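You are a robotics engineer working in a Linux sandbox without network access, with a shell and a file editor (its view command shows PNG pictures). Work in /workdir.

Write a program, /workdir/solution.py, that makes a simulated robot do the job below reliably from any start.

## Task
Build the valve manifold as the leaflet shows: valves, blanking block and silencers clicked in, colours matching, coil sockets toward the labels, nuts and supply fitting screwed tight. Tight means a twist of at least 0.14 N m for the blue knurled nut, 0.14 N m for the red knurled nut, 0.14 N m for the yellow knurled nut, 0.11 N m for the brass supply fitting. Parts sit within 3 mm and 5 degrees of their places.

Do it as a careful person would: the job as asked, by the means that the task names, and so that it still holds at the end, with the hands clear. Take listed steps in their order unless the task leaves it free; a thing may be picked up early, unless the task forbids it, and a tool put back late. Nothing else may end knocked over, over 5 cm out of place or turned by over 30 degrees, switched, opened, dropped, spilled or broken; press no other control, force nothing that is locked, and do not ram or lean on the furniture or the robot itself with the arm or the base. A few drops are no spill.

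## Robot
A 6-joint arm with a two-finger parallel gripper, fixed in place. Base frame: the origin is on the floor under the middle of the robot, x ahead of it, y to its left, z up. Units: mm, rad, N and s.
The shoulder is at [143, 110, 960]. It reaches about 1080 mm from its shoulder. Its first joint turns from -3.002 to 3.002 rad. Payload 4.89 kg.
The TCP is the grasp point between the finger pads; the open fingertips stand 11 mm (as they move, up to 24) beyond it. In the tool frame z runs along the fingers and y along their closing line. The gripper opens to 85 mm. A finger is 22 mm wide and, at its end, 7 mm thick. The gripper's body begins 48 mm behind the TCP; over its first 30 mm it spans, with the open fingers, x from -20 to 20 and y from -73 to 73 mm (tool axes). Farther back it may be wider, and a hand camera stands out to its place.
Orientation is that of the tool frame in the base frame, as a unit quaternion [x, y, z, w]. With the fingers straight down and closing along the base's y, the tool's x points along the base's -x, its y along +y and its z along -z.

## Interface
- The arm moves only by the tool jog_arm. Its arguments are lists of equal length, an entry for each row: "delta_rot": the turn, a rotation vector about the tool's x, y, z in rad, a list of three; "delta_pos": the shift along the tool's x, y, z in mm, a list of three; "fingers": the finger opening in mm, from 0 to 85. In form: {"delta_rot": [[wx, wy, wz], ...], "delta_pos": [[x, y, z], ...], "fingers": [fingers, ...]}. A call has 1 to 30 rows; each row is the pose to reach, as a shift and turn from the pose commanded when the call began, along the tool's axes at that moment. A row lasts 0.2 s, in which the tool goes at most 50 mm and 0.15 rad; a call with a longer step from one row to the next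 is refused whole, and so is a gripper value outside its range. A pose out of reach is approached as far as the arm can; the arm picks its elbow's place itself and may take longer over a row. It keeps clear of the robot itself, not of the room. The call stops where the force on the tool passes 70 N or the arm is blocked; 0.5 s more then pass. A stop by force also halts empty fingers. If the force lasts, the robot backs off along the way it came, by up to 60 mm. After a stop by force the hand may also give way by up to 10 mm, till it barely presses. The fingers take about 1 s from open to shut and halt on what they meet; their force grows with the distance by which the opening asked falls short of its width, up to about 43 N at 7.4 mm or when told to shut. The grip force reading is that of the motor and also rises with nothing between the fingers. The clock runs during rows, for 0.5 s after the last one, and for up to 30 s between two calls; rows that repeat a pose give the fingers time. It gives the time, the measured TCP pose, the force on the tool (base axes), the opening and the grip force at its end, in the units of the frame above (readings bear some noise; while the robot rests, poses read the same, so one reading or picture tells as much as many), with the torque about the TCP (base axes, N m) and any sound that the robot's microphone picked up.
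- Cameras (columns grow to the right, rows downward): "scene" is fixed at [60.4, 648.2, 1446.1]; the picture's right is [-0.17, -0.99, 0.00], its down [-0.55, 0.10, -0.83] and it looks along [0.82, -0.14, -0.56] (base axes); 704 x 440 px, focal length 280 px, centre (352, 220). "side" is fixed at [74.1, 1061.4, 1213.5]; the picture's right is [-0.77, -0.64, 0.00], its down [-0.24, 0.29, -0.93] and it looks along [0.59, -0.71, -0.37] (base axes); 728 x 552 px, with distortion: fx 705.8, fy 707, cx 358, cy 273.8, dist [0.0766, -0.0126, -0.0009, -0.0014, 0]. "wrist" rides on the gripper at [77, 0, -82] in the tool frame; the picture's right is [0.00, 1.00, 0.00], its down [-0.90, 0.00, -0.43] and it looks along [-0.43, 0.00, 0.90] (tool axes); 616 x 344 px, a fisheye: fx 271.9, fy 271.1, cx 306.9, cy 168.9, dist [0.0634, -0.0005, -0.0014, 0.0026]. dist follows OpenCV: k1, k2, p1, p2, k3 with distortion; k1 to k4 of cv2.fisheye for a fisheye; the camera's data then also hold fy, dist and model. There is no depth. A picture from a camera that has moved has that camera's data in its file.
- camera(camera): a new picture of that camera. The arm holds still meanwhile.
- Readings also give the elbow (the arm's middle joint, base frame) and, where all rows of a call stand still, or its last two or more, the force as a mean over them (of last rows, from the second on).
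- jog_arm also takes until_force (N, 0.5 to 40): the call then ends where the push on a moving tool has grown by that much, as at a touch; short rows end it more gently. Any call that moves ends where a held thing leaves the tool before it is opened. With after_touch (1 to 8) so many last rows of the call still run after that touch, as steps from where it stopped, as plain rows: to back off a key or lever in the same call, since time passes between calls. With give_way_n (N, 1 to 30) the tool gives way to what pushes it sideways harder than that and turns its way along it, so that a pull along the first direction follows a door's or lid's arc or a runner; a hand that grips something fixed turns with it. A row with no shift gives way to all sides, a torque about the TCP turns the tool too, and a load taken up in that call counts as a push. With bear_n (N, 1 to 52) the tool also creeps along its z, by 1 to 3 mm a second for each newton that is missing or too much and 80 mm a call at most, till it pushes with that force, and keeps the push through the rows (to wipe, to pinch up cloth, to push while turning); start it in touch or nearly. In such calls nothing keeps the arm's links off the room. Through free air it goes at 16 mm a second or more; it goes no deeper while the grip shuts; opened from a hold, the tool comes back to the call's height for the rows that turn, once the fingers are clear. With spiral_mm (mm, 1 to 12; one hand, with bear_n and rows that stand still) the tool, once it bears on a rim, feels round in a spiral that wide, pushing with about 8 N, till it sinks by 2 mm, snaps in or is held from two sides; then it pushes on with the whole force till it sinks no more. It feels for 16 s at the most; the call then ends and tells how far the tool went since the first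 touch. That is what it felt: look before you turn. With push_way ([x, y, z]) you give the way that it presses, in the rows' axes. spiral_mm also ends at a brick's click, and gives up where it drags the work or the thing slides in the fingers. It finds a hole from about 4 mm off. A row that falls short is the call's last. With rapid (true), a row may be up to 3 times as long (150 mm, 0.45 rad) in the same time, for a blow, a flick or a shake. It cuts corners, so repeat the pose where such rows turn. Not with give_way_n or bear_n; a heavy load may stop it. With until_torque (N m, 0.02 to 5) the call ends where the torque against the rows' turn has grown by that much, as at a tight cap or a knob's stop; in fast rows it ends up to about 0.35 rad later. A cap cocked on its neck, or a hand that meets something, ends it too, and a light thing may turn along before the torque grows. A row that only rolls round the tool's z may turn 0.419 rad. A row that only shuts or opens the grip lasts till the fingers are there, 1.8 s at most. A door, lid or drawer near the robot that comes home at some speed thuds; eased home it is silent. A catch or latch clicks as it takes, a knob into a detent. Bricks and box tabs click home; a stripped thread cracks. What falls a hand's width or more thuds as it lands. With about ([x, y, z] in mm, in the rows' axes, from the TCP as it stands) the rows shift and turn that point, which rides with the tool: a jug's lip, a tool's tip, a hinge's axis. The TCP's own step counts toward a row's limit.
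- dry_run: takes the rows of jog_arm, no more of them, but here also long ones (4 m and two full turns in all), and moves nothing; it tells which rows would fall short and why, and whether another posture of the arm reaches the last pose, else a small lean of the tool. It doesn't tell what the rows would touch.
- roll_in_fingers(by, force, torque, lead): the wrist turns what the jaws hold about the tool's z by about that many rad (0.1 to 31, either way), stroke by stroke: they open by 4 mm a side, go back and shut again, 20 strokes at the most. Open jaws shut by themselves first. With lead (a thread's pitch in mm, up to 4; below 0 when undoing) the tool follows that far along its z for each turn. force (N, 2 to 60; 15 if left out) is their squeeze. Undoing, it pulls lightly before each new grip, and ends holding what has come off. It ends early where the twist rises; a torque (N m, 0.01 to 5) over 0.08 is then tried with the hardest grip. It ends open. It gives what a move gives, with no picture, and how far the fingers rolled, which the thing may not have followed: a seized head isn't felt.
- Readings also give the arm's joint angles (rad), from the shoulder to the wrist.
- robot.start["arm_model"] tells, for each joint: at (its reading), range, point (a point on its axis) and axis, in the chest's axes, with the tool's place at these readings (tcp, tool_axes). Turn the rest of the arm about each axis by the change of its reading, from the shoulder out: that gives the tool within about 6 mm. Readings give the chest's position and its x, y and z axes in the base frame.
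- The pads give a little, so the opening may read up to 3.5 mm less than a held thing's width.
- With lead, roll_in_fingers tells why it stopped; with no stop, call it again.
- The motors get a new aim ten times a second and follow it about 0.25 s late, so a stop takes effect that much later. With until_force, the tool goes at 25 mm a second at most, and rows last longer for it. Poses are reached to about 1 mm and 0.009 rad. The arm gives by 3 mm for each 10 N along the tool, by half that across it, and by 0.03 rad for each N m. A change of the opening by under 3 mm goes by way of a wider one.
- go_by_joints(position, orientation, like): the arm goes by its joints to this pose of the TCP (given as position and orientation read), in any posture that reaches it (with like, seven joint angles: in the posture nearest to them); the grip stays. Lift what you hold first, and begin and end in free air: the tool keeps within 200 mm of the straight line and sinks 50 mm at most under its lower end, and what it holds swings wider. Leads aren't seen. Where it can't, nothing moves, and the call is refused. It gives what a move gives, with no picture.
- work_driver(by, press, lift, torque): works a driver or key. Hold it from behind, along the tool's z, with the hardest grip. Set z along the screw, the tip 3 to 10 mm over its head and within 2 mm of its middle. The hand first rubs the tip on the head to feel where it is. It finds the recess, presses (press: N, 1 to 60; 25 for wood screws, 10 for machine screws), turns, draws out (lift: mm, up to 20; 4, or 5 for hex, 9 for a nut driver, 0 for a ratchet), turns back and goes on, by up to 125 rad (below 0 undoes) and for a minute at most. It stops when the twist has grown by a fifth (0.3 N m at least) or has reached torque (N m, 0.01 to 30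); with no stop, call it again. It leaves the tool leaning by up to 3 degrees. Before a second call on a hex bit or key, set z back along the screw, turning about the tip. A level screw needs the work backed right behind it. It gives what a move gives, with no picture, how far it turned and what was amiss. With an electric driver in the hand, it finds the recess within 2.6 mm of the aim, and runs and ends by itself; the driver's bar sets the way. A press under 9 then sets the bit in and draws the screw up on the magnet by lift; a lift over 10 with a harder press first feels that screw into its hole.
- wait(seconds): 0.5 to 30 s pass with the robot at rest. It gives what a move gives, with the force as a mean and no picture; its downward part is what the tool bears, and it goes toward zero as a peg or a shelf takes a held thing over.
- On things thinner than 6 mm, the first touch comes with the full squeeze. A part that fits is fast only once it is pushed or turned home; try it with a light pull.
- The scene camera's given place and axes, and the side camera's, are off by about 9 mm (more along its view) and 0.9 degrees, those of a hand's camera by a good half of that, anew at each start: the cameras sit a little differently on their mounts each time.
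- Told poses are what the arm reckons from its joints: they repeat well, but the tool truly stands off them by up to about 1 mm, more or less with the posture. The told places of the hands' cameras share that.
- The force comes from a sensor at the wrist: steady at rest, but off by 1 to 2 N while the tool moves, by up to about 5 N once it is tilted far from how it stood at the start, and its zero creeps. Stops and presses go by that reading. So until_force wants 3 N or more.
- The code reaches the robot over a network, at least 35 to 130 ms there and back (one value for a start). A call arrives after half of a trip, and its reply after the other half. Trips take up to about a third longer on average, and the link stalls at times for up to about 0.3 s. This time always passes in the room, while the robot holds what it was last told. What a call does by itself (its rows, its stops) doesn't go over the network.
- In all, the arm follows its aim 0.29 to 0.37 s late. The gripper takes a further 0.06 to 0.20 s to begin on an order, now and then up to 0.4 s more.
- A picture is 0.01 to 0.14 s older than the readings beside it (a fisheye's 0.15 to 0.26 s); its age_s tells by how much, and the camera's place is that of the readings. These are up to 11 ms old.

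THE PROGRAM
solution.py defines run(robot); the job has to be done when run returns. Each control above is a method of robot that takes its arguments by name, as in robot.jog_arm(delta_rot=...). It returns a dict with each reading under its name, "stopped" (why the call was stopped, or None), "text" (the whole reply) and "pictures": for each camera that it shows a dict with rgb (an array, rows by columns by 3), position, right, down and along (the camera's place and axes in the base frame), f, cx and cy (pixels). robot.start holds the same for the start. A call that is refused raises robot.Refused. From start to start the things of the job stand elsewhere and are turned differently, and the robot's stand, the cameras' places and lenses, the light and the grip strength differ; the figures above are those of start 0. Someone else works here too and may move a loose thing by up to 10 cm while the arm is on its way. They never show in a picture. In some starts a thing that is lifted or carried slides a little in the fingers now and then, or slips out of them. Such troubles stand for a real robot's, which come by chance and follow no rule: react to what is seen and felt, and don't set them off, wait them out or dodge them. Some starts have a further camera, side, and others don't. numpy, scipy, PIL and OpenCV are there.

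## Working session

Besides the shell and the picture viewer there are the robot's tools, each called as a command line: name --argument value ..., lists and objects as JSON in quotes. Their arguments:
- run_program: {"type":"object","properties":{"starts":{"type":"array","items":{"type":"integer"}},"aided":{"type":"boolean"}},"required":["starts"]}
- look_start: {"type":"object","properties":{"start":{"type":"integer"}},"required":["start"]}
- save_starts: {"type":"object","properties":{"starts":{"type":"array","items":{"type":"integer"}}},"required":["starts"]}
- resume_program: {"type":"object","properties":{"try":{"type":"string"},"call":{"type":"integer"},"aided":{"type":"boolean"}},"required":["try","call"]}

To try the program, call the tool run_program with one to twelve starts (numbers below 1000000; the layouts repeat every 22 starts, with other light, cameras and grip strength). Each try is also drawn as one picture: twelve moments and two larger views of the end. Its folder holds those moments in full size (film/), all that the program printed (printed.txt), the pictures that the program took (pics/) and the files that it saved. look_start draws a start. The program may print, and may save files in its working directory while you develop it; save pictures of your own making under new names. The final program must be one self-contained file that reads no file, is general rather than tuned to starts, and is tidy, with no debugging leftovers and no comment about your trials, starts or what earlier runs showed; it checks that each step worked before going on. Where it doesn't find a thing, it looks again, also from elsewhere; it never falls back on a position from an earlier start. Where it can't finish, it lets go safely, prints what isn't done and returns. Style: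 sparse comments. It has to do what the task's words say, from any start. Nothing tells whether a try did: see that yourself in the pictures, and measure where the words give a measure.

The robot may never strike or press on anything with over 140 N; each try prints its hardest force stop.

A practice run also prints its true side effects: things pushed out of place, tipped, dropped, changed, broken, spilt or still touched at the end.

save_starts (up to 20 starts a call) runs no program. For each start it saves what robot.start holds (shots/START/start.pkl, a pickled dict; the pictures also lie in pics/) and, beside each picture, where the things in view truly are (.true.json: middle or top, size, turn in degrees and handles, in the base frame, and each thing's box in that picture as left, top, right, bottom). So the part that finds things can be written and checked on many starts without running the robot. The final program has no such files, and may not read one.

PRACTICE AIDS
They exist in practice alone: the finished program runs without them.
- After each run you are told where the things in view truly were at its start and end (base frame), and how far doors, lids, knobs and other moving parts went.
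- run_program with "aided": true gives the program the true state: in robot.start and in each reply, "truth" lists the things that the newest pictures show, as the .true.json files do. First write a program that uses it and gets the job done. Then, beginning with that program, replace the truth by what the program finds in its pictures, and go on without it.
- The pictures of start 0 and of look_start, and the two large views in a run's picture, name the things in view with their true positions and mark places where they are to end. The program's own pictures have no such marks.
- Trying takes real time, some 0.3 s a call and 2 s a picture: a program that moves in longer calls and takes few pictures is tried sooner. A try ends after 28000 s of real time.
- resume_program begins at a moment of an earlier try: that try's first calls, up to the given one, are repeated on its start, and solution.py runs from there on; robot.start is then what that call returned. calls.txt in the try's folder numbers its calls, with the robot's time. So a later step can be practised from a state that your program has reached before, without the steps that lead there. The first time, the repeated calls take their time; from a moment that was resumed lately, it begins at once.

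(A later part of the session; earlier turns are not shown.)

```bash
cd /workdir && cat src/f_job.py
```

```text
# ---------------------------------------------------------------- the job

# Camera places in the manifold's frame and the ways it faces there.
SURVEY = [(-420, -20, 300, 0), (-190, -20, 300, 0), (-110, -10, 220, 20), (40, -20, 300, 0),
          (290, -20, 300, 0), (60, -90, 230, 90), (420, -20, 300, 180), (190, -20, 300, 180),
          (110, -30, 220, 160), (-40, -20, 300, 180), (-290, -20, 300, 180), (-60, -70, 230, 90)]
SECOND_SURVEY = ([(x, -230, 230, 90) for x in range(-420, 421, 210)]
                 + [(x, 10, 230, 90) for x in range(420, -421, -210)])
FINAL_SURVEY = [(-130, -30, 260, 70), (-10, -40, 260, 90), (110, -30, 260, 110)]
LOOKOUT = shifted(HAND_DOWN, [520, 0, 1200])
FOUND = 0.2  # the least merit of a find
TORQUE, TORQUE_IF_SLIPPING = 0.2, 0.17  # N m, both above the 0.14 and 0.11 asked for
LEAD = 1.25  # mm a turn


class Builder:
    def __init__(self, robot):
        self.robot = robot
        self.arm = Arm(robot)
        self.scene = Scene(self.arm.kinematics)
        self.mount = np.zeros(6)
        self.held = None
        self.grip = None
        self.views = []

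    # Moving and looking

    def look(self):
        return View(self.arm.picture(), self.mount, self.arm.pose, self.arm.width)

    def travel(self, B, opening=None):
        arm = self.arm
        if self.held:
            edge = carry(self.grip, self.held.shape.edge[::2])
            balls = new_balls = np.vstack([hand_balls(round(arm.width)), np.c_[edge, np.zeros(len(edge))]])
            opening, step = arm.opening, 24
        else:
            balls, new_balls, step = hand_balls(round(arm.width)), hand_balls(opening), 44
        A = self.scene.way_out(arm.pose, balls, self.held)
        corners = self.scene.route(A, B, balls, new_balls, self.held)
        out = line(arm.pose, A, 8) + [A] if norm(A[:3, 3] - arm.pose[:3, 3]) > 1 else []
        up = out + line(A, corners[0], step / 2.2) + corners[:1]
        across = [T for a, b in zip(corners, corners[1:]) for T in arm.kinematics.arc(a, b, step)]
        across += corners[-1:] * max(1, int(abs(opening - arm.opening) / 12) - len(across))
        arm.follow(up + across + line(corners[-1], B, step / 2.2), [arm.opening] * len(up) + [opening])

    def survey(self, stops):
        bench, views = self.scene.bench, []
        for *eye, heading in stops:
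            T = turn_of(bench) @ turned(z=heading) @ HAND_DOWN
            T = shifted(T, carry(bench, np.array(eye)) - T[:3, :3] @ CAMERA_AT)
            try:
                self.travel(self.scene.raised(T, 0), 85)
                views.append(self.look())
            except Failed as trouble:
                print(f'A view was left out: {trouble}.')
        return views

    def sight_manifold(self):
        """The manifold's rough pose, from the first pictures or else from high views to all sides."""
        arm = self.arm
        rough = find_manifold([View(picture) for picture in self.robot.start['pictures'].values()])
        for swing in (0, 40, -40, 80, -80):
            if rough is None:
                arm.move(self.scene.raised(arm.pose, LOOKOUT[2, 3]))
                arm.follow(arm.kinematics.arc(arm.pose, turned(z=swing) @ LOOKOUT, 44))
                rough = find_manifold([self.look()])
        if rough is None:
            raise Missing('the manifold was not found')
        return rough

    def find_fixtures(self, views):
        """Fits the camera's mount on the manifold, and finds what else the hand has to keep clear of."""
        scene, nearer = self.scene, find_manifold(views)
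        if nearer is not None:
            scene.bench = nearer
        try:
            self.mount, scene.bench = calibrate(views, scene.bench)
        finally:
            for view in views:
                view.remount(self.mount)
        scene.fixtures = [Thing('bench', BENCH, pose=scene.bench),
                          Thing('manifold', MANIFOLD, pose=scene.bench)]
        for thing in Thing('cream tray', CREAM_TRAY, [CREAM]), Thing('black tray', BLACK_TRAY, [SLATE]):
            self.locate(thing, views, scene.ground(10))
            scene.fixtures.append(thing)
        leaflet = find_leaflet(views, scene.things(), scene.bench)
        block = Thing('white block', WHITE_BLOCK, [WHITE])
        scene.fixtures += [Thing('leaflet', LEAFLET, pose=leaflet),
                           Thing('its prop', LEAFLET_PROP, pose=leaflet @ turned(x=LEAFLET_LEAN)), block]
        self.locate(block, views, scene.ground(10))

    def get_bearings(self):
        """Surveys the bench, a second time from other places if something was not seen."""
        scene, views = self.scene, []
        scene.bench = self.sight_manifold()
        for stops in SURVEY, SECOND_SURVEY:
            scene.fixtures = [Thing('back of the bench', BENCH_BACK, pose=scene.bench)]
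            views += self.survey(stops)
            try:
                self.find_fixtures(views)
                if all(thing.pose is not None for thing in scene.fixtures):
                    break
            except Failed:
                if stops is SECOND_SURVEY:
                    raise
        self.find_missing(views)

    def locate(self, thing, views, points, closely=False):
        others = self.scene.things(thing)
        merit, T = find(thing, views, others, points)
        if isinstance(thing, Part) and len(views) > 1 and FOUND / 2 < merit < (1 if closely else 1.5 * FOUND):
            near_views = sights(views, carry(T, thing.shape.middle), 4) or views[-2:]
            _, merit, T = tumbled(thing, T, near_views, others)
        thing.pose = T if merit > FOUND else None
        return merit > FOUND

    def find_missing(self, views, points=None):
        for part in sorted(self.scene.parts, key=lambda part: -part.shape.radius):
            if part.pose is None:
                self.locate(part, views, self.scene.ground(5) if points is None else points)

    def forget_moved(self, views, but=None):
        """Drops the poses of loose parts that these views should show and don't."""
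        for part in self.scene.parts:
            if part.pose is not None and not part.placed and part is not but:
                near = [view for view in sights(views, part.middle, 4) if norm(view.eye - part.middle) < 400]
                if near and match(part, near, self.scene.things(part), part.middle, [turn_of(part.pose)],
                                  lattice(2, 3), 32)[1] < -0.15:
                    part.pose = None

    def look_at(self, part, views):
        self.travel(self.scene.viewpoint(part.middle, views, part), 85)
        return views + [self.look()]

    def rise(self, part, views):
        return on_guide(part, views, self.scene.things(part), self.scene.bench @ part.seat)

    def inspect(self, part):
        """Finds out from near by how a part lies; looks all over the bench if it has gone."""
        scene, taken, stale, surveys = self.scene, [], 0, [SURVEY, SECOND_SURVEY, SURVEY]
        seat = scene.bench @ part.seat
        for _ in range(8):
            while part.pose is None:
                if not surveys:
                    raise Missing(f'the {part.name} was not found')
                all_round = self.survey(surveys.pop(0))
                self.forget_moved(all_round)
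                self.find_missing(all_round)
            place = part.middle
            taken = self.look_at(part, taken if taken[stale:] else self.look_at(part, taken))
            views = self.views = taken[stale:]
            up = self.rise(part, views) if part.carried and norm(place[:2] - seat[:2, 3]) < 50 else None
            if up is not None:
                part.pose = shifted(seat, up * UP)
                if part.shape.disc and is_upended(part, views, scene.things(part)):
                    part.pose = part.pose @ part.shape.upended
                part.placed = part.thread > 0 and part.pose[2, 2] > 0
                return
            around = scene.ground(4, place, 150)
            if not self.locate(part, views, around, closely=True):
                self.locate(part, views[-1:], around)
                stale = len(taken)
            elif norm(part.middle - place) > 25:
                stale = len(taken)
            elif abs(part.pose[2, :3]).max() > 0.9999 or len(views) > 2:
                self.forget_moved(views, part)
                self.find_missing(views, around)
                return
        raise Missing(f'the {part.name} could not be made out')

    # Handling

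    def clear_of(self, part, T, opening):
        """The pose drawn back along the fingers till the hand is above the part."""
        top = max(carry(part.pose, part.shape.edge)[:, 2].max(), level(self.scene.things(), part.middle))
        return T @ frame(UP * max(top + 12 - lowest(T, hand_balls(opening)), 0) / T[2, 2])

    def take(self, part, plan):
        arm, others = self.arm, self.scene.things(part)
        part.grabs.append(part.pose @ plan.grasp)
        self.travel(self.clear_of(part, part.grabs[-1], plan.opening), plan.opening)
        view = self.look()
        if not is_unmoved(part, view, others):
            raise Failed(f'the {part.name} is not where it was')
        part.pose = judge(part, part.pose, self.views + [view], others)[2]
        T = part.pose @ plan.grasp
        above = self.clear_of(part, T, plan.opening)
        arm.align(above)
        if arm.feel(T, 4, 4) and norm(arm.pose[:3, 3] - T[:3, 3]) > 2:
            arm.move(above)
            raise Failed(f'the fingers met something on their way to the {part.name}')
        arm.grip(*np.arange(plan.width - SQUEEZE, plan.opening - 3, 3.5)[::-1])
        if abs(arm.width - plan.width) > SQUEEZE / 2:
            arm.grip(plan.opening)
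            arm.move(above)
            raise Failed(f'the fingers missed the {part.name}')
        grip = inverse(plan.grasp)
        off = carry(inverse(arm.pose), part.middle) - carry(grip, part.shape.middle)
        self.held, self.grip, arm.holds = part, shifted(grip, off * [1, 0, 1]), arm.width
        part.carried, part.hint = True, np.zeros(3)
        if norm(part.pose[:2, 3] - (self.scene.bench @ part.seat)[:2, 3]) < 6 and self.holds_fast():
            self.let_go(10)
            part.placed = True
            self.draw_back(part)
            raise Failed(f'the {part.name} is already fast')

    def holds_fast(self):
        """Draws the held part gently upward. If it does not follow, the hand goes back."""
        T = self.arm.pose
        fast = self.arm.feel(shifted(T, 8 * UP), 4, 0.5)
        if fast:
            self.arm.move(T, 2)
        return fast

    def let_go(self, spare):
        arm, part = self.arm, self.held
        part.pose, opening = arm.pose @ self.grip, min(round(arm.width + spare), 85)
        self.held, arm.holds = None, 0
        arm.grip(*np.arange(arm.width + 0.5, opening - 3, 3.5), opening)

    def draw_back(self, part):
        self.arm.move(self.clear_of(part, self.arm.pose, round(self.arm.width)), 12)

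    def put_down(self, target):
        arm, part = self.arm, self.held
        T = target @ inverse(self.grip)
        self.travel(shifted(T, 14 * UP))
        if not arm.feel(shifted(T, 4 * UP), 4, 2):
            arm.feel(shifted(T, -8 * UP), 4, 0.7)
        self.let_go(14)
        self.draw_back(part)
        part.pose, part.hint = target, target[:3, 2] * part.shape.disc
        part.spots.append(part.middle)

    def move_aside(self, part, plan, depth=0):
        if plan.blockers:
            if depth > 1:
                raise Failed(f'the {part.name} is hemmed in')
            self.inspect(plan.blockers[0])
            return self.move_aside(plan.blockers[0], self.scene.plan_move(plan.blockers[0]), depth + 1)
        self.take(part, plan)
        self.put_down(plan.target)

    def insert(self, part, seat):
        """Pushes the held part on to its guide, as far as it goes without turning."""
        arm, stroke = self.arm, part.entry - part.thread
        T = shifted(seat @ inverse(self.grip), UP * part.thread)

        def short():
            return arm.pose[2, 3] - T[2, 3]

        def press(force):
            arm.feel(shifted(arm.pose, -UP * (max(short(), 0) + 6 + force / 2)), force, 1.3)

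        self.travel(shifted(T, UP * (stroke + 14)))
        arm.align(shifted(T, UP * (stroke + 4)))
        arm.grip(arm.width - 2 * SQUEEZE - 1)
        arm.sounds = ''
        press(5)
        if 'snap' not in arm.sounds and short() > 1.5:
            arm.jog([arm.pose] * 3, bear_n=10, spiral_mm=3, push_way=(-arm.pose[2, :3]).tolist())
            press(6)
        if part.clicks and 'snap' not in arm.sounds:
            press(16)
        seated = 'snap' in arm.sounds if part.clicks else -2.5 < short() < stroke / 2 + 0.5
        if not seated and not self.holds_fast():
            raise Failed(f'the {part.name} did not go in')

    def hover(self, point, opening):
        """Brings the upright hand to 10 mm above what stands at a point."""
        point = point * [1, 1, 0] + UP * (level(self.scene.things(), point) + 10 + fingertip(0))
        T = self.scene.overhead(point, self.arm.pose)
        self.travel(T, opening)
        self.arm.align(T)
        return T

    def tighten(self, part):
        """Screws down a part that rests on its thread. It is tight once two grips reach the torque."""
        arm, seat = self.arm, carry(self.scene.bench, part.seat[:3, 3])
        grasp = seat + UP * (part.shape.middle[2] - 4.5 + fingertip(2 * part.shape.high[0]))
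        up, torque, reached = min(part.pose[2, 3] - seat[2], part.thread), TORQUE, 0
        self.hover(seat, 32)
        for _ in range(24):
            if up < -5 or arm.feel(self.scene.overhead(grasp + UP * max(up, 2), arm.pose), 5, 2):
                return False
            by = float(np.clip(2 * np.pi * (up + 1) / LEAD, 3, 31))
            stopped = arm.call('roll_in_fingers', by=by, force=15, lead=LEAD, torque=torque) or ''
            up -= LEAD * arm.reading['fingers rolled'] / (2 * np.pi)
            arm.grip(32)
            reached += 'torque asked for' in stopped
            if reached == 2:
                return True
            if up < -2 or 'slip' in stopped:
                torque = TORQUE_IF_SLIPPING
            # A valve that jumps out of its catch is told as a thing that has come off.
            if stopped and not any(words in stopped for words in ('torque asked for', 'slip', 'come off')):
                return False
        return False

    def press_home(self, part):
        """Presses on a placed part's top, so that a catch under it takes again. Tells whether it is down."""
        arm = self.arm
        _, crown, _, _ = max(part.shape.bodies, key=lambda body: body[1][2] + body[2][2])
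        T = self.hover(carry(part.pose, crown), 0)
        for _ in range(3):
            arm.sounds = ''
            arm.feel(shifted(T, -24 * UP), 12, 1.5)
            depth = T[2, 3] - arm.pose[2, 3]
            arm.move(T, 4)
            if 'pop' not in arm.sounds:
                return abs(depth - 10) < 2
        return False

    def is_home(self, part, views):
        """Whether a part is seen in its seat; in doubt, from two more sides."""
        for again in range(3):
            views = self.look_at(part, views) if again else views
            up = self.rise(part, views)
            if up is not None and up < 2.5:
                return True
        return False

    def bring(self, part):
        """Puts a part on its guide, or else moves something so that this can be done next."""
        self.inspect(part)
        if part.placed:
            return
        plan = self.scene.plan_fitting(part)
        if plan is None or plan.blockers:
            self.move_aside(part, plan or self.scene.plan_move(part))
        else:
            self.take(part, plan)
            self.insert(part, plan.target)
            self.let_go(10)
            part.pose, part.placed = shifted(self.scene.bench @ part.seat, UP * part.thread), True
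            self.draw_back(part)

    def finish(self, part):
        """Tightens a placed part if it has a thread, and checks that it is home."""
        fast = not part.thread or self.tighten(part)
        if part.thread:
            self.draw_back(part)
        part.pose = self.scene.bench @ part.seat
        if fast and part.thread and 'pop' in self.arm.sounds:
            fast = self.press_home(part)
        part.placed = part.done = fast and self.is_home(part, [self.look()])
        if not part.done:
            raise Failed(f'the {part.name} is not home')

    def recover(self):
        """Frees the hand after a step that failed: on a free spot, or else just where it is."""
        arm, part = self.arm, self.held
        if arm.holds:
            part.pose = arm.pose @ self.grip
            rest = max(part.rests, key=lambda rest: rest[2, :3] @ part.pose[2, :3])
            target = self.scene.spot(part, rest, inverse(self.grip), round(arm.width))
            with contextlib.suppress(Failed):
                if target is not None:
                    self.put_down(target)
        if arm.holds:
            arm.feel(shifted(arm.pose, UP * (TABLE - arm.pose[2, 3])), 4, 2)
            self.let_go(6)
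            self.draw_back(part)
        elif self.held:
            self.held, part.pose = None, arm.pose @ self.grip
            part.pose = shifted(part.pose, UP * (TABLE + 15 - part.middle[2]))
            arm.call('wait', seconds=2)

    def install(self, part):
        for _ in range(16):
            if self.arm.knocks > 1:
                raise Failed('the hand met something unseen twice')
            try:
                self.recover()
                if not part.placed:
                    self.bring(part)
                if part.placed:
                    self.finish(part)
                    return
            except Missing:
                raise
            except Failed as trouble:
                print(f'Trying again: {trouble}.')
        raise Failed(f'gave up on the {part.name}')

    def check_all(self):
        down = [not part.clicks or self.press_home(part) for part in self.scene.parts]
        views = self.survey(FINAL_SURVEY)
        for part, is_down in zip(self.scene.parts, down):
            part.done = is_down and self.is_home(part, views)

    def withdraw(self):
        """Sets down what the hand still holds, and lifts it clear."""
        arm, scene = self.arm, self.scene
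        with contextlib.suppress(Failed):
            self.recover()
        with contextlib.suppress(Failed):
            if arm.pose[2, 3] < TABLE + 200 and scene.bench is not None:
                arm.move(scene.way_out(arm.pose, hand_balls(round(arm.width)), None))
                arm.move(scene.raised(arm.pose, TABLE + 200))


def run(robot):
    builder = Builder(robot)
    try:
        builder.get_bearings()
        for part in builder.scene.parts:
            builder.install(part)
        builder.check_all()
    except Exception as trouble:
        print(f'Stopped: {trouble}.')
    builder.withdraw()
    undone = [part.name for part in builder.scene.parts if not part.done]
    print('Not done: ' + ', '.join(undone) + '.' if undone else 'The manifold is built.')
```

```bash
cd /workdir && cat src/e_plan.py
```

```text
# ---------------------------------------------------------------- the kit and how to hold it

FINE_SPINS = np.array([turned(z=a) for a in range(0, 360, 5)])
SPINS = FINE_SPINS[::3]


def kit():
    """The parts in the leaflet's order."""
    colours = {'blue': BLUE, 'red': RED, 'yellow': YELLOW}
    parts = [Part('supply fitting', FITTING, [CYAN, BRASS], (*SUPPLY, DECK - 8), 8, thread=5)]
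    parts += [Part(f'{name} valve', valve(paint), [paint], (STATION[paint], 0, DECK), 6, clicks=True)
              for name, paint in colours.items()]
    parts += [Part('blanking block', BLANK, [GREY, WHITE], (STATION[GREY], 0, DECK), 6, clicks=True)]
    parts += [Part(f'{name} silencer', SILENCER, [BRONZE], (*hole, DECK - 12), 12, clicks=True)
              for name, hole in zip(('rear', 'front'), EXHAUSTS)]
    parts += [Part(f'coil for the {name} valve', COIL, [BLACK], (STATION[paint], STEM_Y, DECK + 26), 38)
              for name, paint in colours.items()]
    parts += [Part(f'{name} nut', nut(paint), [paint], (STATION[paint], STEM_Y, DECK + 54), 10, thread=7)
              for name, paint in colours.items()]
    return parts


@functools.lru_cache(maxsize=None)
def grasps(shape):
    """The ways to hold a shape, by its main body or a long stem: tool poses in its frame, widths, costs."""
    ways = (1, 2) if shape.disc else (1,) if shape.round else (0, 1, 2)
    stems = [body for body in shape.bodies[1:] if body[2][2] > 12]
    holds = [(shape.bodies[0], k, 0) for k in ways] + [(stem, 1, 4) for stem in stems]
    poses, widths, costs = [], [], []
    for (is_round, centre, half, _), k, penalty in holds:
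        axes = (turned(z=90), np.eye(4), turned(x=90))[k]
        middle, width = centre.copy(), 2 * half[k]
        if is_round == (k == 2):
            middle[k], width = (shape.high + shape.low)[k] / 2, (shape.high - shape.low)[k]
        patch = half * ([0, 0, 1] if is_round and k == 1 else 1 - np.eye(3)[k])
        contact = np.unique(lattice(1, 13, True) * patch, axis=0)
        fingers, tip = hand_balls(width + 1.5), fingertip(width)
        for pitch, aside, depth in itertools.product(range(0, 360, 15), (0, -6, 6, -10, 10, -14, 14, -20, 20),
                                                     (7, 5, 3.5, 2.1, 0, -2, -5, -8)):
            G = axes @ turned(y=pitch) @ frame([aside, 0, depth - tip])
            x, _, z = carry(inverse(G), contact).T
            padded = (abs(x) < 10) & (z < tip - 2)
            span = np.hypot(np.ptp(x[padded]), np.ptp(z[padded])) if padded.mean() > 0.06 else 0
            if span < 3:
                continue
            hold = min(np.ptp(z[padded]), 14) + min(np.ptp(x[padded]), 14)
            cost = ((28 - hold) / 12 + 2 * (span < 5) + abs(aside) / (4 if is_round else 20) + width / 50
                    + abs(depth - 5) / 20 + penalty)
            spins = FINE_SPINS if penalty else SPINS
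            spins = shifted(spins @ G if is_round and k == 1 else G @ SPINS[::12], middle)
            spins = spins[(shape.distance(carry(spins, fingers[:, :3])) - fingers[:, 3]).min(1) >= 0]
            poses += list(spins)
            widths += [width] * len(spins)
            costs += [cost] * len(spins)
    return np.array(poses), np.array(widths), np.array(costs)


def is_loose(thing):
    return isinstance(thing, Part) and not thing.placed


def tilt(poses):
    return angle(poses[..., :3, 2], -UP)


def lowest(poses, balls):
    return (poses[..., 2, :3] @ balls[:, :3].T - balls[:, 3]).min(-1) + poses[..., 2, 3]


def cheapest(costs, extra, limit=np.inf):
    """The index with the least sum of cost and extra(indices), which is slow and never negative."""
    order = np.argsort(costs, kind='stable')
    best = None
    for start in range(0, len(order), 48):
        batch = order[start:start + 48]
        if costs[batch[0]] >= limit:
            break
        totals = costs[batch] + extra(batch)
        if totals.min() < limit:
            best, limit = batch[totals.argmin()], totals.min()
    return best


Plan = collections.namedtuple('Plan', 'grasp width opening target blockers')


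class Scene:
    """What is known of the bench, and moves that keep clear of it."""

    def __init__(self, kinematics):
        self.kinematics = kinematics
        self.bench = None
        self.fixtures = []
        self.parts = kit()

    def things(self, but=None):
        return [thing for thing in self.fixtures + self.parts if thing.pose is not None and thing is not but]

    def ground(self, step, centre=None, reach=np.inf):
        """A grid on the part of the bench where things may lie."""
        x, y = (0, 0) if centre is None else carry(inverse(self.bench), centre)[:2]
        xs, ys = np.arange(-565, 566, step), np.arange(-260, 331, step)
        x, y = np.clip(x, -500, 500), np.clip(y, -200, 270)
        xs, ys = np.meshgrid(xs[abs(xs - x) < reach], ys[abs(ys - y) < reach])
        return carry(self.bench, np.dstack([xs, ys, 0 * xs]))

    def gaps(self, poses, balls, things):
        """For each thing and tool pose, the room left between them; none if out of reach."""
        ease, _, links = self.kinematics.check(poses)
        centres = np.concatenate([carry(poses, balls[:, :3]), links], 1)
        radii = np.broadcast_to(np.r_[balls[:, 3], np.full(links.shape[1], 55)], centres.shape[:2])
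        gaps = []
        for thing in things + [Thing('room', KEEP_OUT, pose=self.bench)]:
            shape, local = thing.shape, carry(inverse(thing.pose), centres)
            gap = norm(local - np.clip(local, shape.low, shape.high)) - radii
            near = gap < 15
            gap[near] = shape.distance(local[near]) - radii[near]
            gaps.append(gap.min(1))
        gaps[-1][ease < 0] = -99
        return np.array(gaps)

    def crowding(self, poses, openings, things, least=1.7):
        """For each thing and pose, the cost of the hand's coming in there. Loose parts could give way."""
        gaps = np.full((len(things) + 1, len(poses)), np.inf)
        for opening, back in openings:
            for value in np.unique(opening):
                some = np.broadcast_to(opening, len(poses)) == value
                gaps[:, some] = np.minimum(gaps[:, some], self.gaps(poses[some] @ frame(-back * UP),
                                                                    hand_balls(value), things))
        barred = [20 if is_loose(thing) else np.inf for thing in things] + [np.inf]
        return np.where(gaps < least, np.array(barred)[:, None], 1.5 * np.maximum(1 - gaps / 8, 0) ** 2)

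    def awkward(self, poses):
        ease, roll, _ = self.kinematics.check(poses)
        costs = tilt(poses) / 25 + abs(roll) / 5 + 4 * np.maximum(0.25 - ease, 0)
        return np.where(ease > 0.02, costs, np.inf)

    def pick(self, part, extra, then=None, limit=np.inf):
        """The best grasp of a part as it lies. extra and then(indices) add the costs of what follows."""
        poses, widths, costs = grasps(part.shape)
        tools, things = part.pose @ poses, self.things(part)
        costs = costs + extra + self.awkward(tools) + np.where(tilt(tools) < 62, 0, np.inf)
        for grab in part.grabs:
            alike = (tools[:, :3, :3] * grab[:3, :3]).sum((1, 2)) > 2.8
            costs += 2 * (alike & (norm(tools[:, :3, 3] - grab[:3, 3]) < 25))
        spare = np.repeat([14, 9, 6], len(poses))

        def crowding(batch):
            i, opening = batch % len(poses), widths[batch % len(poses)] + spare[batch]
            openings = [(widths[i], 0), (opening, 0), (opening, 15), (opening, 35)]
            return self.crowding(tools[i], openings, things) + (then(i) if then else 0)

        costs = np.tile(costs, 3) + (14 - spare) ** 2 / 30
        best = cheapest(costs, lambda batch: crowding(batch).sum(0), limit)
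        if best is None:
            return None, None
        blockers = [thing for thing, cost in zip(things, crowding(np.array([best]))) if cost[0] >= 20]
        i = best % len(poses)
        return i, Plan(poses[i], widths[i], widths[i] + spare[best], None, blockers)

    def plan_fitting(self, part):
        """A grasp with which a part can go straight to its seat, if there is one."""
        shape, things, seat = part.shape, self.things(part), self.bench @ part.seat
        if part.pose[2, 2] < 0.9999 and not (part.topples and abs(part.pose[2, 2]) < 0.01):
            return None
        poses, widths, _ = grasps(shape)
        square = (tilt(poses) < 1) & (norm(poses[:, :2, 3]) < (0.1 if shape.round else 99))
        slanted = part.topples & (abs(tilt(poses) - 38) < 24)
        body = carry(seat, shape.edge)
        covered = [20.0 * (is_loose(thing) and thing.distance(body).min() < 4)
                   for thing in things] + [0]
        known = {}

        def seated(i):
            key = widths[i], *inverse(poses[i])[:3, 2 * shape.round:].round(2).ravel()
            if key not in known:
                tools = seat @ (SPINS if shape.round else SPINS[:1]) @ poses[i]
                costs = self.crowding(shifted(tools, UP * part.thread * slanted[i]),
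                                      [(widths[i], 0), (widths[i] + 10, 0), (widths[i] + 10, 20)], things)
                costs[-1] += self.awkward(tools)
                best = costs.sum(0).argmin()
                known[key] = costs[:, best] + covered, tools[best]
            return known[key]

        usable = (square | slanted) & (widths > 14) & (widths < 30)
        i, plan = self.pick(part, np.where(usable, 0, np.inf),
                            lambda batch: np.array([seated(i)[0] for i in batch]).T)
        return plan and plan._replace(target=seated(i)[1] @ inverse(plan.grasp))

    def plan_move(self, part):
        """A grasp and a free spot that leave the part standing, or else nearer to that."""
        poses, widths, _ = grasps(part.shape)
        lying = part.pose[2, :3]
        rests = [rest for rest in part.rests if rest[2, :3] @ lying > 0.7 or rest[2, 2] > lying[2]]
        if part.topples and lying[2] < 0.9:
            rests = [rest for rest in part.rests[1:] if rest[2, 2] > -0.5 or lying[2] < -0.9]
        for limit in (19, np.inf):
            for rest in sorted(rests, key=lambda rest: (-round(rest[2, 2]), -rest[2, :3] @ lying)):
                tools = rest @ poses
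                aloft = np.zeros(len(poses))
                for width in np.unique(widths):
                    some = widths == width
                    aloft[some] = np.maximum(2 - lowest(tools[some], hand_balls(width)), 0)
                gentle = (aloft < (0.1 if part.topples else 6)) & (tilt(tools) < 58)
                _, plan = self.pick(part, tilt(tools) / 25 + np.where(gentle, aloft, np.inf), limit=limit)
                target = plan and self.spot(part, rest, plan.grasp, plan.width)
                if target is not None:
                    return plan._replace(target=target)
        raise Failed(f'no way to take hold of the {part.name}')

    def overhead(self, point, hand):
        """An upright tool pose at a point, turned from hand's heading only if the arm needs that."""
        heading = turned(z=np.degrees(np.arctan2(-hand[0, 1], hand[1, 1])))
        tools = shifted(heading @ SPINS @ HAND_DOWN, point)
        return tools[np.argmin(self.awkward(tools) + 2 * (np.arange(len(tools)) > 0))]

    def spot(self, part, rest, grasp, width):
        """A pose on free, even ground to which the hand can bring a part, or None."""
        rest = shifted(rest, UP * max(2 - lowest(rest @ grasp, hand_balls(width)), 0))
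        things, points = self.things(part), self.ground(10)
        levels = level(things, points)
        steps = cv2.dilate(levels, np.ones((3, 3))) - cv2.erode(levels, np.ones((3, 3)))
        even = (steps < 0.5) & (levels < TABLE + 5)
        even[:3] = even[-1] = even[:, :6] = even[:, -6:] = False
        room = 10 * cv2.distanceTransform(even.astype(np.uint8), cv2.DIST_L2, 5) + 5 - part.shape.radius
        out = norm(points[..., :2] - self.kinematics.base[:2])
        costs = (np.maximum(55 - room, 0) / 10 + norm(points - part.middle) / 300
                 + norm(points - self.bench[:3, 3]) / 300 + np.maximum(out - 750, 0) / 30)
        for earlier in part.spots:
            costs += 4 * (norm(points - earlier) < 70)
        usable = (room > 12) & (np.indices(room.shape) % 2 == 0).all(0)
        points[..., 2] = levels
        turns = np.array([turned(z=a) @ rest for a in range(0, 360, 30)])
        targets = np.concatenate([shifted(turns, point) for point in points[usable]] or [np.zeros((0, 4, 4))])
        tools = targets @ grasp
        openings = [(width, 0), (width + 14, 0), (width + 14, 30)]
        # For the next grasp a lying part should point to the robot, a standing one face as in its seat.
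        outward = unit((targets[:, :3, 3] - self.kinematics.base) * [1, 1, 0])
        along = unit(-targets[:, :3, 2] * [1, 1, 0] - UP)
        ease = self.kinematics.posture(targets[:, :3, 3] - 60 * along, along)[0]
        averted = (2 + 2 * (targets[:, :3, 2] * outward).sum(1) + 25 * np.maximum(0.2 - ease, 0)
                   + 2 * np.maximum(-targets[:, :3, 0] @ self.bench[:3, 0], 0) * rest[2, 2] ** 2)
        best = cheapest(np.repeat(costs[usable], len(turns)) + self.awkward(tools) + averted,
                        lambda batch: 3 * self.crowding(tools[batch], openings, things).sum(0), 50)
        return None if best is None else targets[best]

    def raised(self, T, z):
        """The pose brought up to a height, and drawn in as far as the arm needs."""
        T = shifted(T, UP * max(z - T[2, 3], 0))
        inward = unit((self.kinematics.base - T[:3, 3]) * [1, 1, 0])
        options = shifted(np.tile(T, (30, 1, 1)), np.outer(np.arange(30) * 8, inward))
        return options[np.argmax(self.kinematics.check(options)[0] > 0.015)]

    def passable(self, A, B, balls, things):
        """Whether a straight move keeps clear of things, or at least comes no nearer to them."""
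        gaps = self.gaps(np.array([A] + line(A, B, 10)), balls, things)
        return (gaps > np.minimum(gaps[:, :1] - 1, 8)).all()

    def way_out(self, A, balls, held):
        """The nearest pose from which the hand can rise: back along the fingers, or aside."""
        things = self.things(held)
        ways = np.vstack([-A[:3, 2], unit(lattice(1, 3) + UP / 2)])
        for T in [A] + [shifted(A, way * far) for way in ways for far in (15, 30, 50)]:
            above = self.raised(T, TABLE + 150)
            if self.passable(A, T, balls, things) and self.passable(T, above, balls, things):
                return T
        return A

    def route(self, A, B, balls, new_balls, held):
        """The corners of a clear way between two poses: up, across (maybe by the front) and down.

        A held part is kept low, so that it would not fall far.
        """
        things, both = self.things(held), np.vstack([balls, new_balls])
        floor = TABLE + (30 if held else 80) + max(T[2, 3] - lowest(T, both) for T in (A, B))
        floor = max(floor, min(A[2, 3], B[2, 3]))
        front = shifted(self.bench @ turned(z=90) @ HAND_DOWN, self.bench[:3, 1] * -130)
        rises = itertools.combinations_with_replacement((0, 20, 45, 80, 130, 200, 280), 2)
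        ways = [(a, b, detour) for a, b in rises if held or a == b for detour in (0, 200)]
        for first, last, detour in sorted(ways, key=sum):
            corners = [self.raised(T, floor + first) for T in ([A, front] if detour else [A])]
            corners.append(self.raised(B, floor + last))
            across = np.concatenate([self.kinematics.arc(a, b, 15) for a, b in zip(corners, corners[1:])])
            if (self.gaps(across, both, things).min() > 10 and self.passable(A, corners[0], balls, things)
                    and self.passable(B, corners[-1], new_balls, things)):
                return corners
        raise Failed('no clear way for the hand')

    def viewpoint(self, point, earlier, but):
        """A hand pose that shows a point from near by, and from another side than the earlier views."""
        sides = np.array(list(itertools.product(range(0, 360, 20), (15, 30, 45), (170, 200, 240, 300, 370))))
        poses = np.array([turned(z=heading) @ HAND_DOWN for heading in sides[:, 0]])
        slant = np.radians(sides[:, 1])
        rays = -poses[:, :3, 0] * np.sin(slant)[:, None] - UP * np.cos(slant)[:, None]
        eyes = point - rays * sides[:, 2:]
        poses = shifted(poses, eyes - poses[:, :3, :3] @ CAMERA_AT)
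        costs = sides[:, 2] / 100 + abs(sides[:, 1] - 30) / 40 + self.awkward(poses)
        costs += np.where(lowest(poses, hand_balls(85)) > TABLE + 76, 0, np.inf)
        for view in earlier:
            costs += np.maximum(42 - angle(rays, point - view.eye), 0) / 10
        around = np.tile(point + lattice(7, 2, True), (len(eyes), 1, 1))
        for thing in self.things(but):
            back = inverse(thing.pose)
            costs += 3 * thing.shape.hides(carry(back, around), carry(back, eyes)[:, None]).mean(1)
        best = cheapest(costs, lambda batch: np.where(
            self.gaps(poses[batch], hand_balls(85), self.things()).min(0) > 14, 0, np.inf))
        if best is None:
            raise Failed('no place to look from')
        return poses[best]
```

```bash
cd /workdir && cat src/a_shapes.py src/b_arm.py
```

```text
"""Builds the valve manifold: supply fitting, valves, blanking block, silencers, coils, nuts.

Things are found by fitting solid models to the hand camera's pictures. Poses are 4 x 4
matrices in mm. A part's frame has its origin under its foot, z up and -y toward the labels.
"""
import collections
import contextlib
import functools
import itertools

import cv2
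import numpy as np
from numpy.lib.stride_tricks import sliding_window_view
from scipy.ndimage import binary_dilation
from scipy.optimize import least_squares
from scipy.spatial.transform import Rotation

TABLE = 740.0
UP = np.array([0.0, 0.0, 1.0])


class Failed(Exception):
    """A step that did not work."""


class Missing(Failed):
    """A thing that is nowhere to be seen."""


# ---------------------------------------------------------------- geometry

def frame(at=(0, 0, 0), turn=(0, 0, 0)):
    T = np.eye(4)
    T[:3, :3] = Rotation.from_rotvec(turn).as_matrix()
    T[:3, 3] = at
    return T


def turned(x=0.0, y=0.0, z=0.0):
    return frame(turn=np.radians([x, y, z]))


def shifted(T, by):
    T = T.copy()
    T[..., :3, 3] += by
    return T


def turn_of(T):
    return shifted(T, -T[:3, 3])


def inverse(T):
    return np.linalg.inv(T)


def carry(T, points):
    return points @ np.swapaxes(T[..., :3, :3], -1, -2) + (T[..., None, :3, 3] if T.ndim > 2 else T[:3, 3])


def norm(v):
    return np.linalg.norm(v, axis=-1)


def unit(v):
    return v / (norm(v)[..., None] + 1e-12)


def angle(a, b):
    return np.degrees(np.arccos(np.clip((unit(a) * unit(b)).sum(-1), -1, 1)))


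def turn_between(A, B):
    return Rotation.from_matrix(A[:3, :3].T @ B[:3, :3]).as_rotvec()


HAND_DOWN = turned(y=180)


# ---------------------------------------------------------------- solid models

(GREEN, RED, YELLOW, BLUE, CYAN, BRONZE, BRASS, BLACK, GREY, WHITE, CREAM, METAL, SLATE, PAPER,
 MIXED) = range(15)


def box(width, length, z0, z1, paint, x=0.0, y=0.0):
    return False, (x, y, (z0 + z1) / 2), (width / 2, length / 2, (z1 - z0) / 2), paint


def rod(radius, z0, z1, paint, x=0.0, y=0.0):
    return True, (x, y, (z0 + z1) / 2), (radius, radius, (z1 - z0) / 2), paint


class Shape:
    """A union of boxes and upright cylinders, the main one first. Very thin ones are marks and holes."""

    def __init__(self, solids, spacing=3.0):
        self.solids = [(r, np.array(c, float), np.array(h, float), p) for r, c, h, p in solids]
        self.bodies = [s for s in self.solids if s[2].min() > 0.2]
        self.low = np.min([c - h for _, c, h, _ in self.bodies], 0)
        self.high = np.max([c + h for _, c, h, _ in self.bodies], 0)
        self.middle = self.bodies[0][1]
        self.round = all(is_round for is_round, *_ in self.bodies)
        self.disc = self.round and self.high[2] < 2 * self.high[0]
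        self.upended = frame(UP * self.high[2]) @ turned(x=180)
        self.paints = sorted({s[3] for s in self.solids})
        self.spacing = spacing
        lines = [edge for s in self.solids for edge in self._edges(*s[:3])]
        self.edge, self.tangent = (np.vstack(v) for v in zip(*lines))
        self.radius = norm(self.edge - self.middle).max() + spacing / 2

    def _line(self, a, b):
        n = int(max(1, round(norm(b - a) / self.spacing)))
        return a + np.outer((np.arange(n) + 0.5) / n, b - a), np.tile(unit(b - a), (n, 1))

    def _edges(self, is_round, c, h):
        sides = [(-1, 1) if v > 0.2 else (0,) for v in h]
        if is_round:
            a = np.linspace(0, 2 * np.pi, int(max(12, 8 * h[0] / self.spacing)), endpoint=False)
            ring = np.c_[np.cos(a), np.sin(a), 0 * a]
            for s in sides[2]:
                yield c + ring * h + s * h * UP, np.cross(UP, ring)
            return
        for k in np.flatnonzero(h > 0.2):
            for s in itertools.product(*[(0,) if i == k else sides[i] for i in range(3)]):
                along = h * np.eye(3)[k]
                yield self._line(c + s * h - along, c + s * h + along)

    def outline(self, eye):
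        """The edge points seen from an eye in the shape's frame, and their directions."""
        lines = [(self.edge, self.tangent)]
        for is_round, c, h, _ in self.bodies:
            d = eye - c
            if is_round and np.hypot(d[0], d[1]) > h[0]:
                for side in (-1, 1):
                    a = np.arctan2(d[1], d[0]) + side * np.arccos(h[0] / np.hypot(d[0], d[1]))
                    p = c + h * [np.cos(a), np.sin(a), 0]
                    lines.append(self._line(p - h * UP, p + h * UP))
        points, tangents = (np.vstack(v) for v in zip(*lines))
        seen = ~self.hides(points, eye)
        return points[seen], tangents[seen]

    @staticmethod
    def _entry(is_round, c, h, origin, ray):
        o = origin - c
        ray = np.where(abs(ray) < 1e-7, 1e-7, ray)
        spans = [((-h[k] - o[..., k]) / ray[..., k], (h[k] - o[..., k]) / ray[..., k])
                 for k in ((2,) if is_round else (0, 1, 2))]
        near, far = 0.0, np.inf
        for a, b in spans:
            near, far = np.maximum(near, np.minimum(a, b)), np.minimum(far, np.maximum(a, b))
        if is_round:
            a = ray[..., 0] ** 2 + ray[..., 1] ** 2
            b = o[..., 0] * ray[..., 0] + o[..., 1] * ray[..., 1]
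            root = np.sqrt(np.maximum(b * b - a * (o[..., 0] ** 2 + o[..., 1] ** 2 - h[0] ** 2), 0))
            near, far = np.maximum(near, (-b - root) / a), np.minimum(far, (-b + root) / a)
        return np.where(far > near, near, np.inf)

    def cast(self, origin, ray):
        """The distance to the shape along each ray, and the paint met (-1 for none)."""
        depth, paints = np.inf, -1
        for is_round, c, h, paint in self.solids:
            t = self._entry(is_round, c, h, origin, ray)
            paints = np.where(t < depth, paint, paints)
            depth = np.minimum(depth, t)
        return depth, paints

    def hides(self, points, eye):
        hidden = np.zeros(points.shape[:-1], bool)
        for is_round, c, h, _ in self.bodies:
            hidden |= self._entry(is_round, c, h - 0.15, points, eye - points) < 1
        return hidden

    def distance(self, points):
        least = np.inf
        for is_round, c, h, _ in self.bodies:
            q = abs(points - c)
            if is_round:
                q = np.stack([np.hypot(q[..., 0], q[..., 1]) - h[0], q[..., 2] - h[2]], -1)
            else:
                q = q - h
            least = np.minimum(least, norm(np.maximum(q, 0)) + np.minimum(q.max(-1), 0))
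        return least


def tray(width, length, paint):
    rims = [box(3, length, 0, 10, paint, x=s * (width - 3) / 2) for s in (-1, 1)]
    rims += [box(width, 3, 0, 10, paint, y=s * (length - 3) / 2) for s in (-1, 1)]
    return Shape([box(width - 6, length - 6, 0, 4, paint)] + rims, 10)


DECK = 36.0
STATION = {BLUE: -72.0, RED: -24.0, YELLOW: 24.0, GREY: 72.0}
SUPPLY = (-124.0, 0.0)
EXHAUSTS = ((122.0, 20.0), (122.0, -20.0))
STEM_Y = 12.0
DECK_MARKS = ([box(23, 62, DECK, DECK + 0.1, paint, x) for paint, x in STATION.items()]
              + [rod(6.2, DECK, DECK + 0.1, METAL, *SUPPLY)]
              + [rod(4.2, DECK, DECK + 0.1, METAL, *hole) for hole in EXHAUSTS])
MANIFOLD_TOP = Shape([box(290, 72, DECK - 0.5, DECK, METAL)] + DECK_MARKS, 4)
MANIFOLD = Shape([box(290, 72, 6, DECK, METAL), box(320, 100, 0, 6, METAL)] + DECK_MARKS
                 + [box(27, 16, 10, 22, MIXED, x, -43) for x in STATION.values()]
                 + [box(170, 0.1, 6, DECK, MIXED, y=-36.1)]
                 + [rod(r, DECK, DECK + 6, MIXED, x, y)
                    for x in STATION.values() for r, y in ((5, -20), (3, 20))], 8)


def valve(paint):
    return Shape([box(24, 64, 0, 26, paint), box(24, 4.5, 26, 32, paint, y=29.75),
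                  rod(4.8, 26, 52, METAL, y=STEM_Y), rod(3.6, 52, 64, METAL, y=STEM_Y),
                  rod(3.5, 26, 26.3, WHITE, y=-24), box(17, 0.1, 7, 19, WHITE, y=-32.05)])


def nut(paint):
    return Shape([rod(11, 4.3, 12, paint), rod(7.8, 0, 4.3, paint),
                  rod(4.3, -0.1, 0, paint), rod(4.3, 12, 12.1, paint)], 2)


BLANK = Shape([box(24, 64, 0, 18, GREY), box(20, 8, 18, 18.1, WHITE, y=-20)])
COIL = Shape([box(24, 30, 0, 28, BLACK), box(18, 10, 11, 25, WHITE, y=-20),
              rod(5.5, -0.1, 0, BLACK), rod(5.5, 28, 28.1, BLACK)], 2.5)
SILENCER = Shape([rod(7.5, 17, 40.5, BRONZE), rod(6.4, 40.5, 42, BRONZE), rod(7.9, 12, 17, BLACK),
                  rod(3.5, 0, 12, BLACK)], 2)
FITTING = Shape([rod(11, 8, 24, BRASS), rod(4.5, 0, 8, BRASS), rod(7, 24, 29, CYAN),
                 rod(3.7, 29, 29.1, BLACK)], 2)
CREAM_TRAY = tray(190, 150, CREAM)
BLACK_TRAY = tray(170, 210, SLATE)
WHITE_BLOCK = Shape([box(160, 40, 0, 18, WHITE)], 6)
LEAFLET = Shape([box(420, 3, 0, 297, PAPER)], 10)
LEAFLET_LEAN = 28
LEAFLET_PROP = Shape([box(420, 135, 0, 100, MIXED, y=127.5), box(420, 75, 0, 200, MIXED, y=157.5)], 100)
BENCH = Shape([box(1150, 700, -30, 0, GREEN, y=90)], 100)
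BENCH_BACK = Shape([box(1150, 300, 0, 290, MIXED, y=300)], 500)
KEEP_OUT = Shape([box(600, 1400, -30, 350, MIXED, x=-880), box(2000, 400, -30, 900, MIXED, y=650)], 500)


# ---------------------------------------------------------------- the arm

CAMERA_AT = np.array([77.0, 0.0, -82.0])
# How far the grip is shut beyond a part's width. A harder grip would shoot a slipping part away.
SQUEEZE = 3.5


def fingertip(opening):
    """How far the fingertips stand beyond the TCP."""
    return 24 - 13 * (max(opening - 12, 0) / 73) ** 2.3


def grid(xs, ys, zs, radius):
    return [(x, y, z, radius) for x in xs for y in ys for z in zs]


def chain(a, b, radius, gap):
    n = int(np.ceil(norm(np.subtract(b, a)) / gap)) + 1
    return [(*p, radius) for p in np.linspace(a, b, n)]


@functools.lru_cache(maxsize=None)
def hand_balls(opening):
    """The hand as balls (x, y, z, radius) in the tool frame."""
    y, z = opening / 2, fingertip(opening)
    half = grid(np.linspace(-11, 11, 7), (y, y + 3.5, y + 7), (z,), 0)
    half += grid((-7.5, -2.5, 2.5, 7.5), (y + 3.5,), z - np.array([3.5, 8, 13, 19, 25, 32]), 3.5)
    half += grid((-7, 0, 7), (y + 10,), z - np.array([9, 15, 22, 30]), 4)
    half += grid((-6, 6), (y + 10, y + 18, y + 26), (z - 45,), 9)
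    for x in (-5, 5):
        half += chain((x, y + 26, z - 45), (x, 58, z - 92), 11, 12)
    for x in (-11, 11):
        half += chain((x, y + 6, z - 48), (x, 14, -60), 9, 12)
    balls = half + [(x, -y, z, r) for x, y, z, r in half]
    balls += grid((-10, 10), (-24, -8, 8, 24), (-58, -74, -90), 11)
    balls += chain((0, 0, -120), (0, 0, -200), 42, 20)
    balls += grid((-42,), (-6, 6), (-90, -108), 17)
    balls += grid((78, 88), (-6, 6), (-93, -105), 14) + chain((45, 0, -124), (75, 0, -112), 10, 12)
    balls = np.array(balls)
    balls[balls[:, 2] < -55, 3] += 3
    return balls


def hand_outline(opening):
    """What of the hand its camera sees, as a shape in the tool frame."""
    y, z = opening / 2, fingertip(opening)
    solids = [box(42, 80, -100, -47, BLACK)]
    for s in (-1, 1):
        solids += [box(23, 8, z - 38, z + 0.5, BLACK, y=s * (y + 3.7)),
                   box(23, 9, z - 38, z - 3, BLACK, y=s * (y + 11)),
                   box(30, 36, z - 60, z - 33, BLACK, y=s * (y + 18)),
                   box(40, 62, z - 100, z - 47, BLACK, y=s * (y / 2 + 35))]
    return Shape(solids, 30)


class Kinematics:
    """The arm's inverse kinematics in its elbow-up posture, from its given model."""

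    def __init__(self, start):
        model = start['arm_model']
        point = np.array(model['point']) + start['chest position']
        axis = np.array(model['axis'])
        self.base = point[0]
        self.upper = norm(np.cross(point[3] - point[1], axis[1]))
        self.fore = norm(np.cross(point[4] - point[3], axis[1]))
        wrist = point[5] + axis[5] * ((point[6] - point[5]) @ axis[5])
        self.aside = (wrist - self.base) @ axis[1]
        self.link = norm(np.cross(wrist - point[4], axis[1]))
        self.tool = norm(np.array(model['tcp']) + start['chest position'] - wrist)
        self.limits = np.array(model['range'])

    def posture(self, at, along):
        """For tool places and directions: ease of reach, the tool's x at zero roll, links as balls."""
        wrist = at - self.tool * along
        d = wrist - self.base
        swing = np.arctan2(d[:, 1], d[:, 0]) - np.arcsin(np.minimum(self.aside / norm(d[:, :2]), 1))
        out = np.c_[np.cos(swing), np.sin(swing), 0 * swing]
        across = np.cross(UP, out)
        zero = np.cross(across, along)
        knuckle = wrist + self.link * unit(zero)
        r, z = ((knuckle - self.base) * out).sum(1), (knuckle - self.base)[:, 2]
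        span = np.hypot(r, z)
        bend = np.arccos(np.clip((span ** 2 - self.upper ** 2 - self.fore ** 2)
                                 / (2 * self.upper * self.fore), -1, 1))
        lean = np.arctan2(r, z) - np.arctan2(self.fore * np.sin(bend), self.upper + self.fore * np.cos(bend))
        ease = np.min([bend - 0.25, 2.6 - bend, norm(zero) - 0.45, self.limits[0, 1] - 0.05 - abs(swing),
                       1.15 - np.arcsin(np.clip(abs(unit(zero)[:, 2]), 0, 1))], 0)
        elbow = self.base + self.upper * (out * np.sin(lean)[:, None] + UP * np.cos(lean)[:, None])
        end = knuckle - self.aside * across
        centres = [wrist, wrist - 25 * unit(zero), (wrist + knuckle) / 2, knuckle, (knuckle + end) / 2]
        centres += [end + (elbow - end) * t for t in np.linspace(0, 1, 7)]
        return ease, unit(zero), np.stack(centres, 1)

    def check(self, poses):
        """For tool poses: ease of reach (below zero: out of reach), the last joint's roll, the links."""
        ease, zero, links = self.posture(poses[:, :3, 3], poses[:, :3, 2])
        roll = np.arctan2(-(zero * poses[:, :3, 1]).sum(1), (zero * poses[:, :3, 0]).sum(1))
        return np.minimum(ease, self.limits[6, 1] - 0.06 - abs(roll)), roll, links

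    def between(self, A, B, t):
        a, b = A[:3, 3] - self.base, B[:3, 3] - self.base
        ends = np.array([[norm(v[:2]), np.arctan2(v[1], v[0]), v[2]] for v in (a, b)])
        r, w, z = (ends[0] + np.outer(t, ends[1] - ends[0])).T
        at = self.base + np.c_[r * np.cos(w), r * np.sin(w), z]
        along = unit(A[:3, 2] + np.outer(t, B[:3, 2] - A[:3, 2]))
        rolls = self.check(np.array([A, B]))[1]
        roll = (rolls[0] + t * (rolls[1] - rolls[0]))[:, None]
        zero = self.posture(at, along)[1]
        x = zero * np.cos(roll) + np.cross(along, zero) * np.sin(roll)
        poses = np.tile(np.eye(4), (len(t), 1, 1))
        poses[:, :3] = np.stack([x, np.cross(along, x), along, at], -1)
        return poses

    def arc(self, A, B, step):
        """The poses of a move round the base that keeps the last joint in its range."""
        t = np.linspace(0, 1, 100)
        poses = self.between(A, B, t)
        turns = Rotation.from_matrix(poses[:, :3, :3])
        shifts, swings = norm(np.diff(poses[:, :3, 3], axis=0)), (turns[:-1].inv() * turns[1:]).magnitude()
        rows = np.r_[0, np.cumsum(np.maximum(shifts / step, swings / min(step / 200, 0.13)))]
        return self.between(A, B, np.interp(np.linspace(0, rows[-1], int(rows[-1]) + 2)[1:], rows, t))


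def line(A, B, step=45.0, turn=0.13):
    """The poses of a straight move, without the first."""
    w = turn_between(A, B)
    n = int(max(1, np.ceil(norm(B[:3, 3] - A[:3, 3]) / step), np.ceil(norm(w) / turn)))
    return [shifted(A @ frame(turn=w * t), (B[:3, 3] - A[:3, 3]) * t) for t in np.arange(1, n + 1) / n]


class Arm:
    """The robot's controls, in the frame in which the hand camera's places are told."""

    def __init__(self, robot):
        self.robot = robot
        self.kinematics = Kinematics(robot.start)
        self.reading = robot.start
        self.opening = float(min(85, robot.start['grip_width']))
        self.sightings = []
        self.offset = np.zeros(3)
        self.sounds = ''
        self.holds = 0
        self.knocks = 0

    @property
    def pose(self):
        turn = Rotation.from_quat(self.reading['orientation']).as_rotvec()
        return frame(np.array(self.reading['position']) + self.offset, turn)

    @property
    def width(self):
        return self.reading['grip_width']

    def call(self, control, **arguments):
        """Uses one of the robot's controls. Returns why it stopped, if it did."""
        try:
            self.reading = getattr(self.robot, control)(**arguments)
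        except self.robot.Refused as refusal:
            raise Failed(f'{control} was refused: {refusal}') from refusal
        self.sounds += f' {self.reading.get("heard") or ""}'
        stopped = self.reading['stopped']
        if self.holds and (self.width < self.holds - SQUEEZE / 2 or 'left the tool' in (stopped or '')):
            self.holds = 0
            raise Failed('the part slipped out of the fingers')
        return stopped

    def jog(self, poses, openings=None, origin=None, **options):
        """One call along the poses."""
        origin = self.pose if origin is None else origin
        if openings is None:
            openings = [self.opening] * len(poses)
        self.opening = openings[-1]
        rows = [inverse(origin) @ T for T in poses]
        return self.call('jog_arm', delta_rot=[turn_between(origin, T).tolist() for T in poses],
                         delta_pos=[row[:3, 3].tolist() for row in rows],
                         fingers=[float(opening) for opening in openings], **options)

    def follow(self, poses, openings=None):
        """Goes along any number of poses and comes to rest."""
        poses = list(poses) + [poses[-1]] * 2
        openings = list(openings or [self.opening])
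        openings += openings[-1:] * (len(poses) - len(openings))
        origin = self.pose
        while poses:
            n = 1
            while n < min(30, len(poses)) and norm(turn_between(origin, poses[n])) < 2.9:
                n += 1
            stopped = self.jog(poses[:n], openings[:n], origin)
            if stopped:
                self.knocks += 'force' in stopped
                raise Failed('a move stopped: ' + stopped)
            origin, poses, openings = poses[n - 1], poses[n:], openings[n:]

    def move(self, T, step=20.0):
        self.follow(line(self.pose, T, step))

    def align(self, T):
        for _ in range(3):
            if norm(self.pose[:3, 3] - T[:3, 3]) + 30 * norm(turn_between(self.pose, T)) > 0.5:
                self.move(T)

    def feel(self, T, force, step):
        """A straight move that ends at a touch. Tells whether it touched."""
        step = max(step, norm(T[:3, 3] - self.pose[:3, 3]) / 29)
        return bool(self.jog(line(self.pose, T, step), until_force=force))

    def grip(self, *openings):
        self.jog([self.pose] * len(openings), list(openings))

    def picture(self):
        """Takes a picture. Its told place is the camera's place in the hand, plus the frames' offset."""
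        picture = self.robot.camera(camera='wrist')['pictures']['wrist']
        self.sightings.append((self.pose[:3, :3], picture['position'] - np.array(self.reading['position'])))
        turns, leads = zip(*self.sightings)
        terms = np.vstack([np.c_[turn, np.eye(3, 2)] for turn in turns] + [np.eye(5)[3:] / 5])
        self.offset = np.r_[np.linalg.lstsq(terms, np.r_[np.ravel(leads), 0, 0], rcond=None)[0][3:], 0]
        return picture
```

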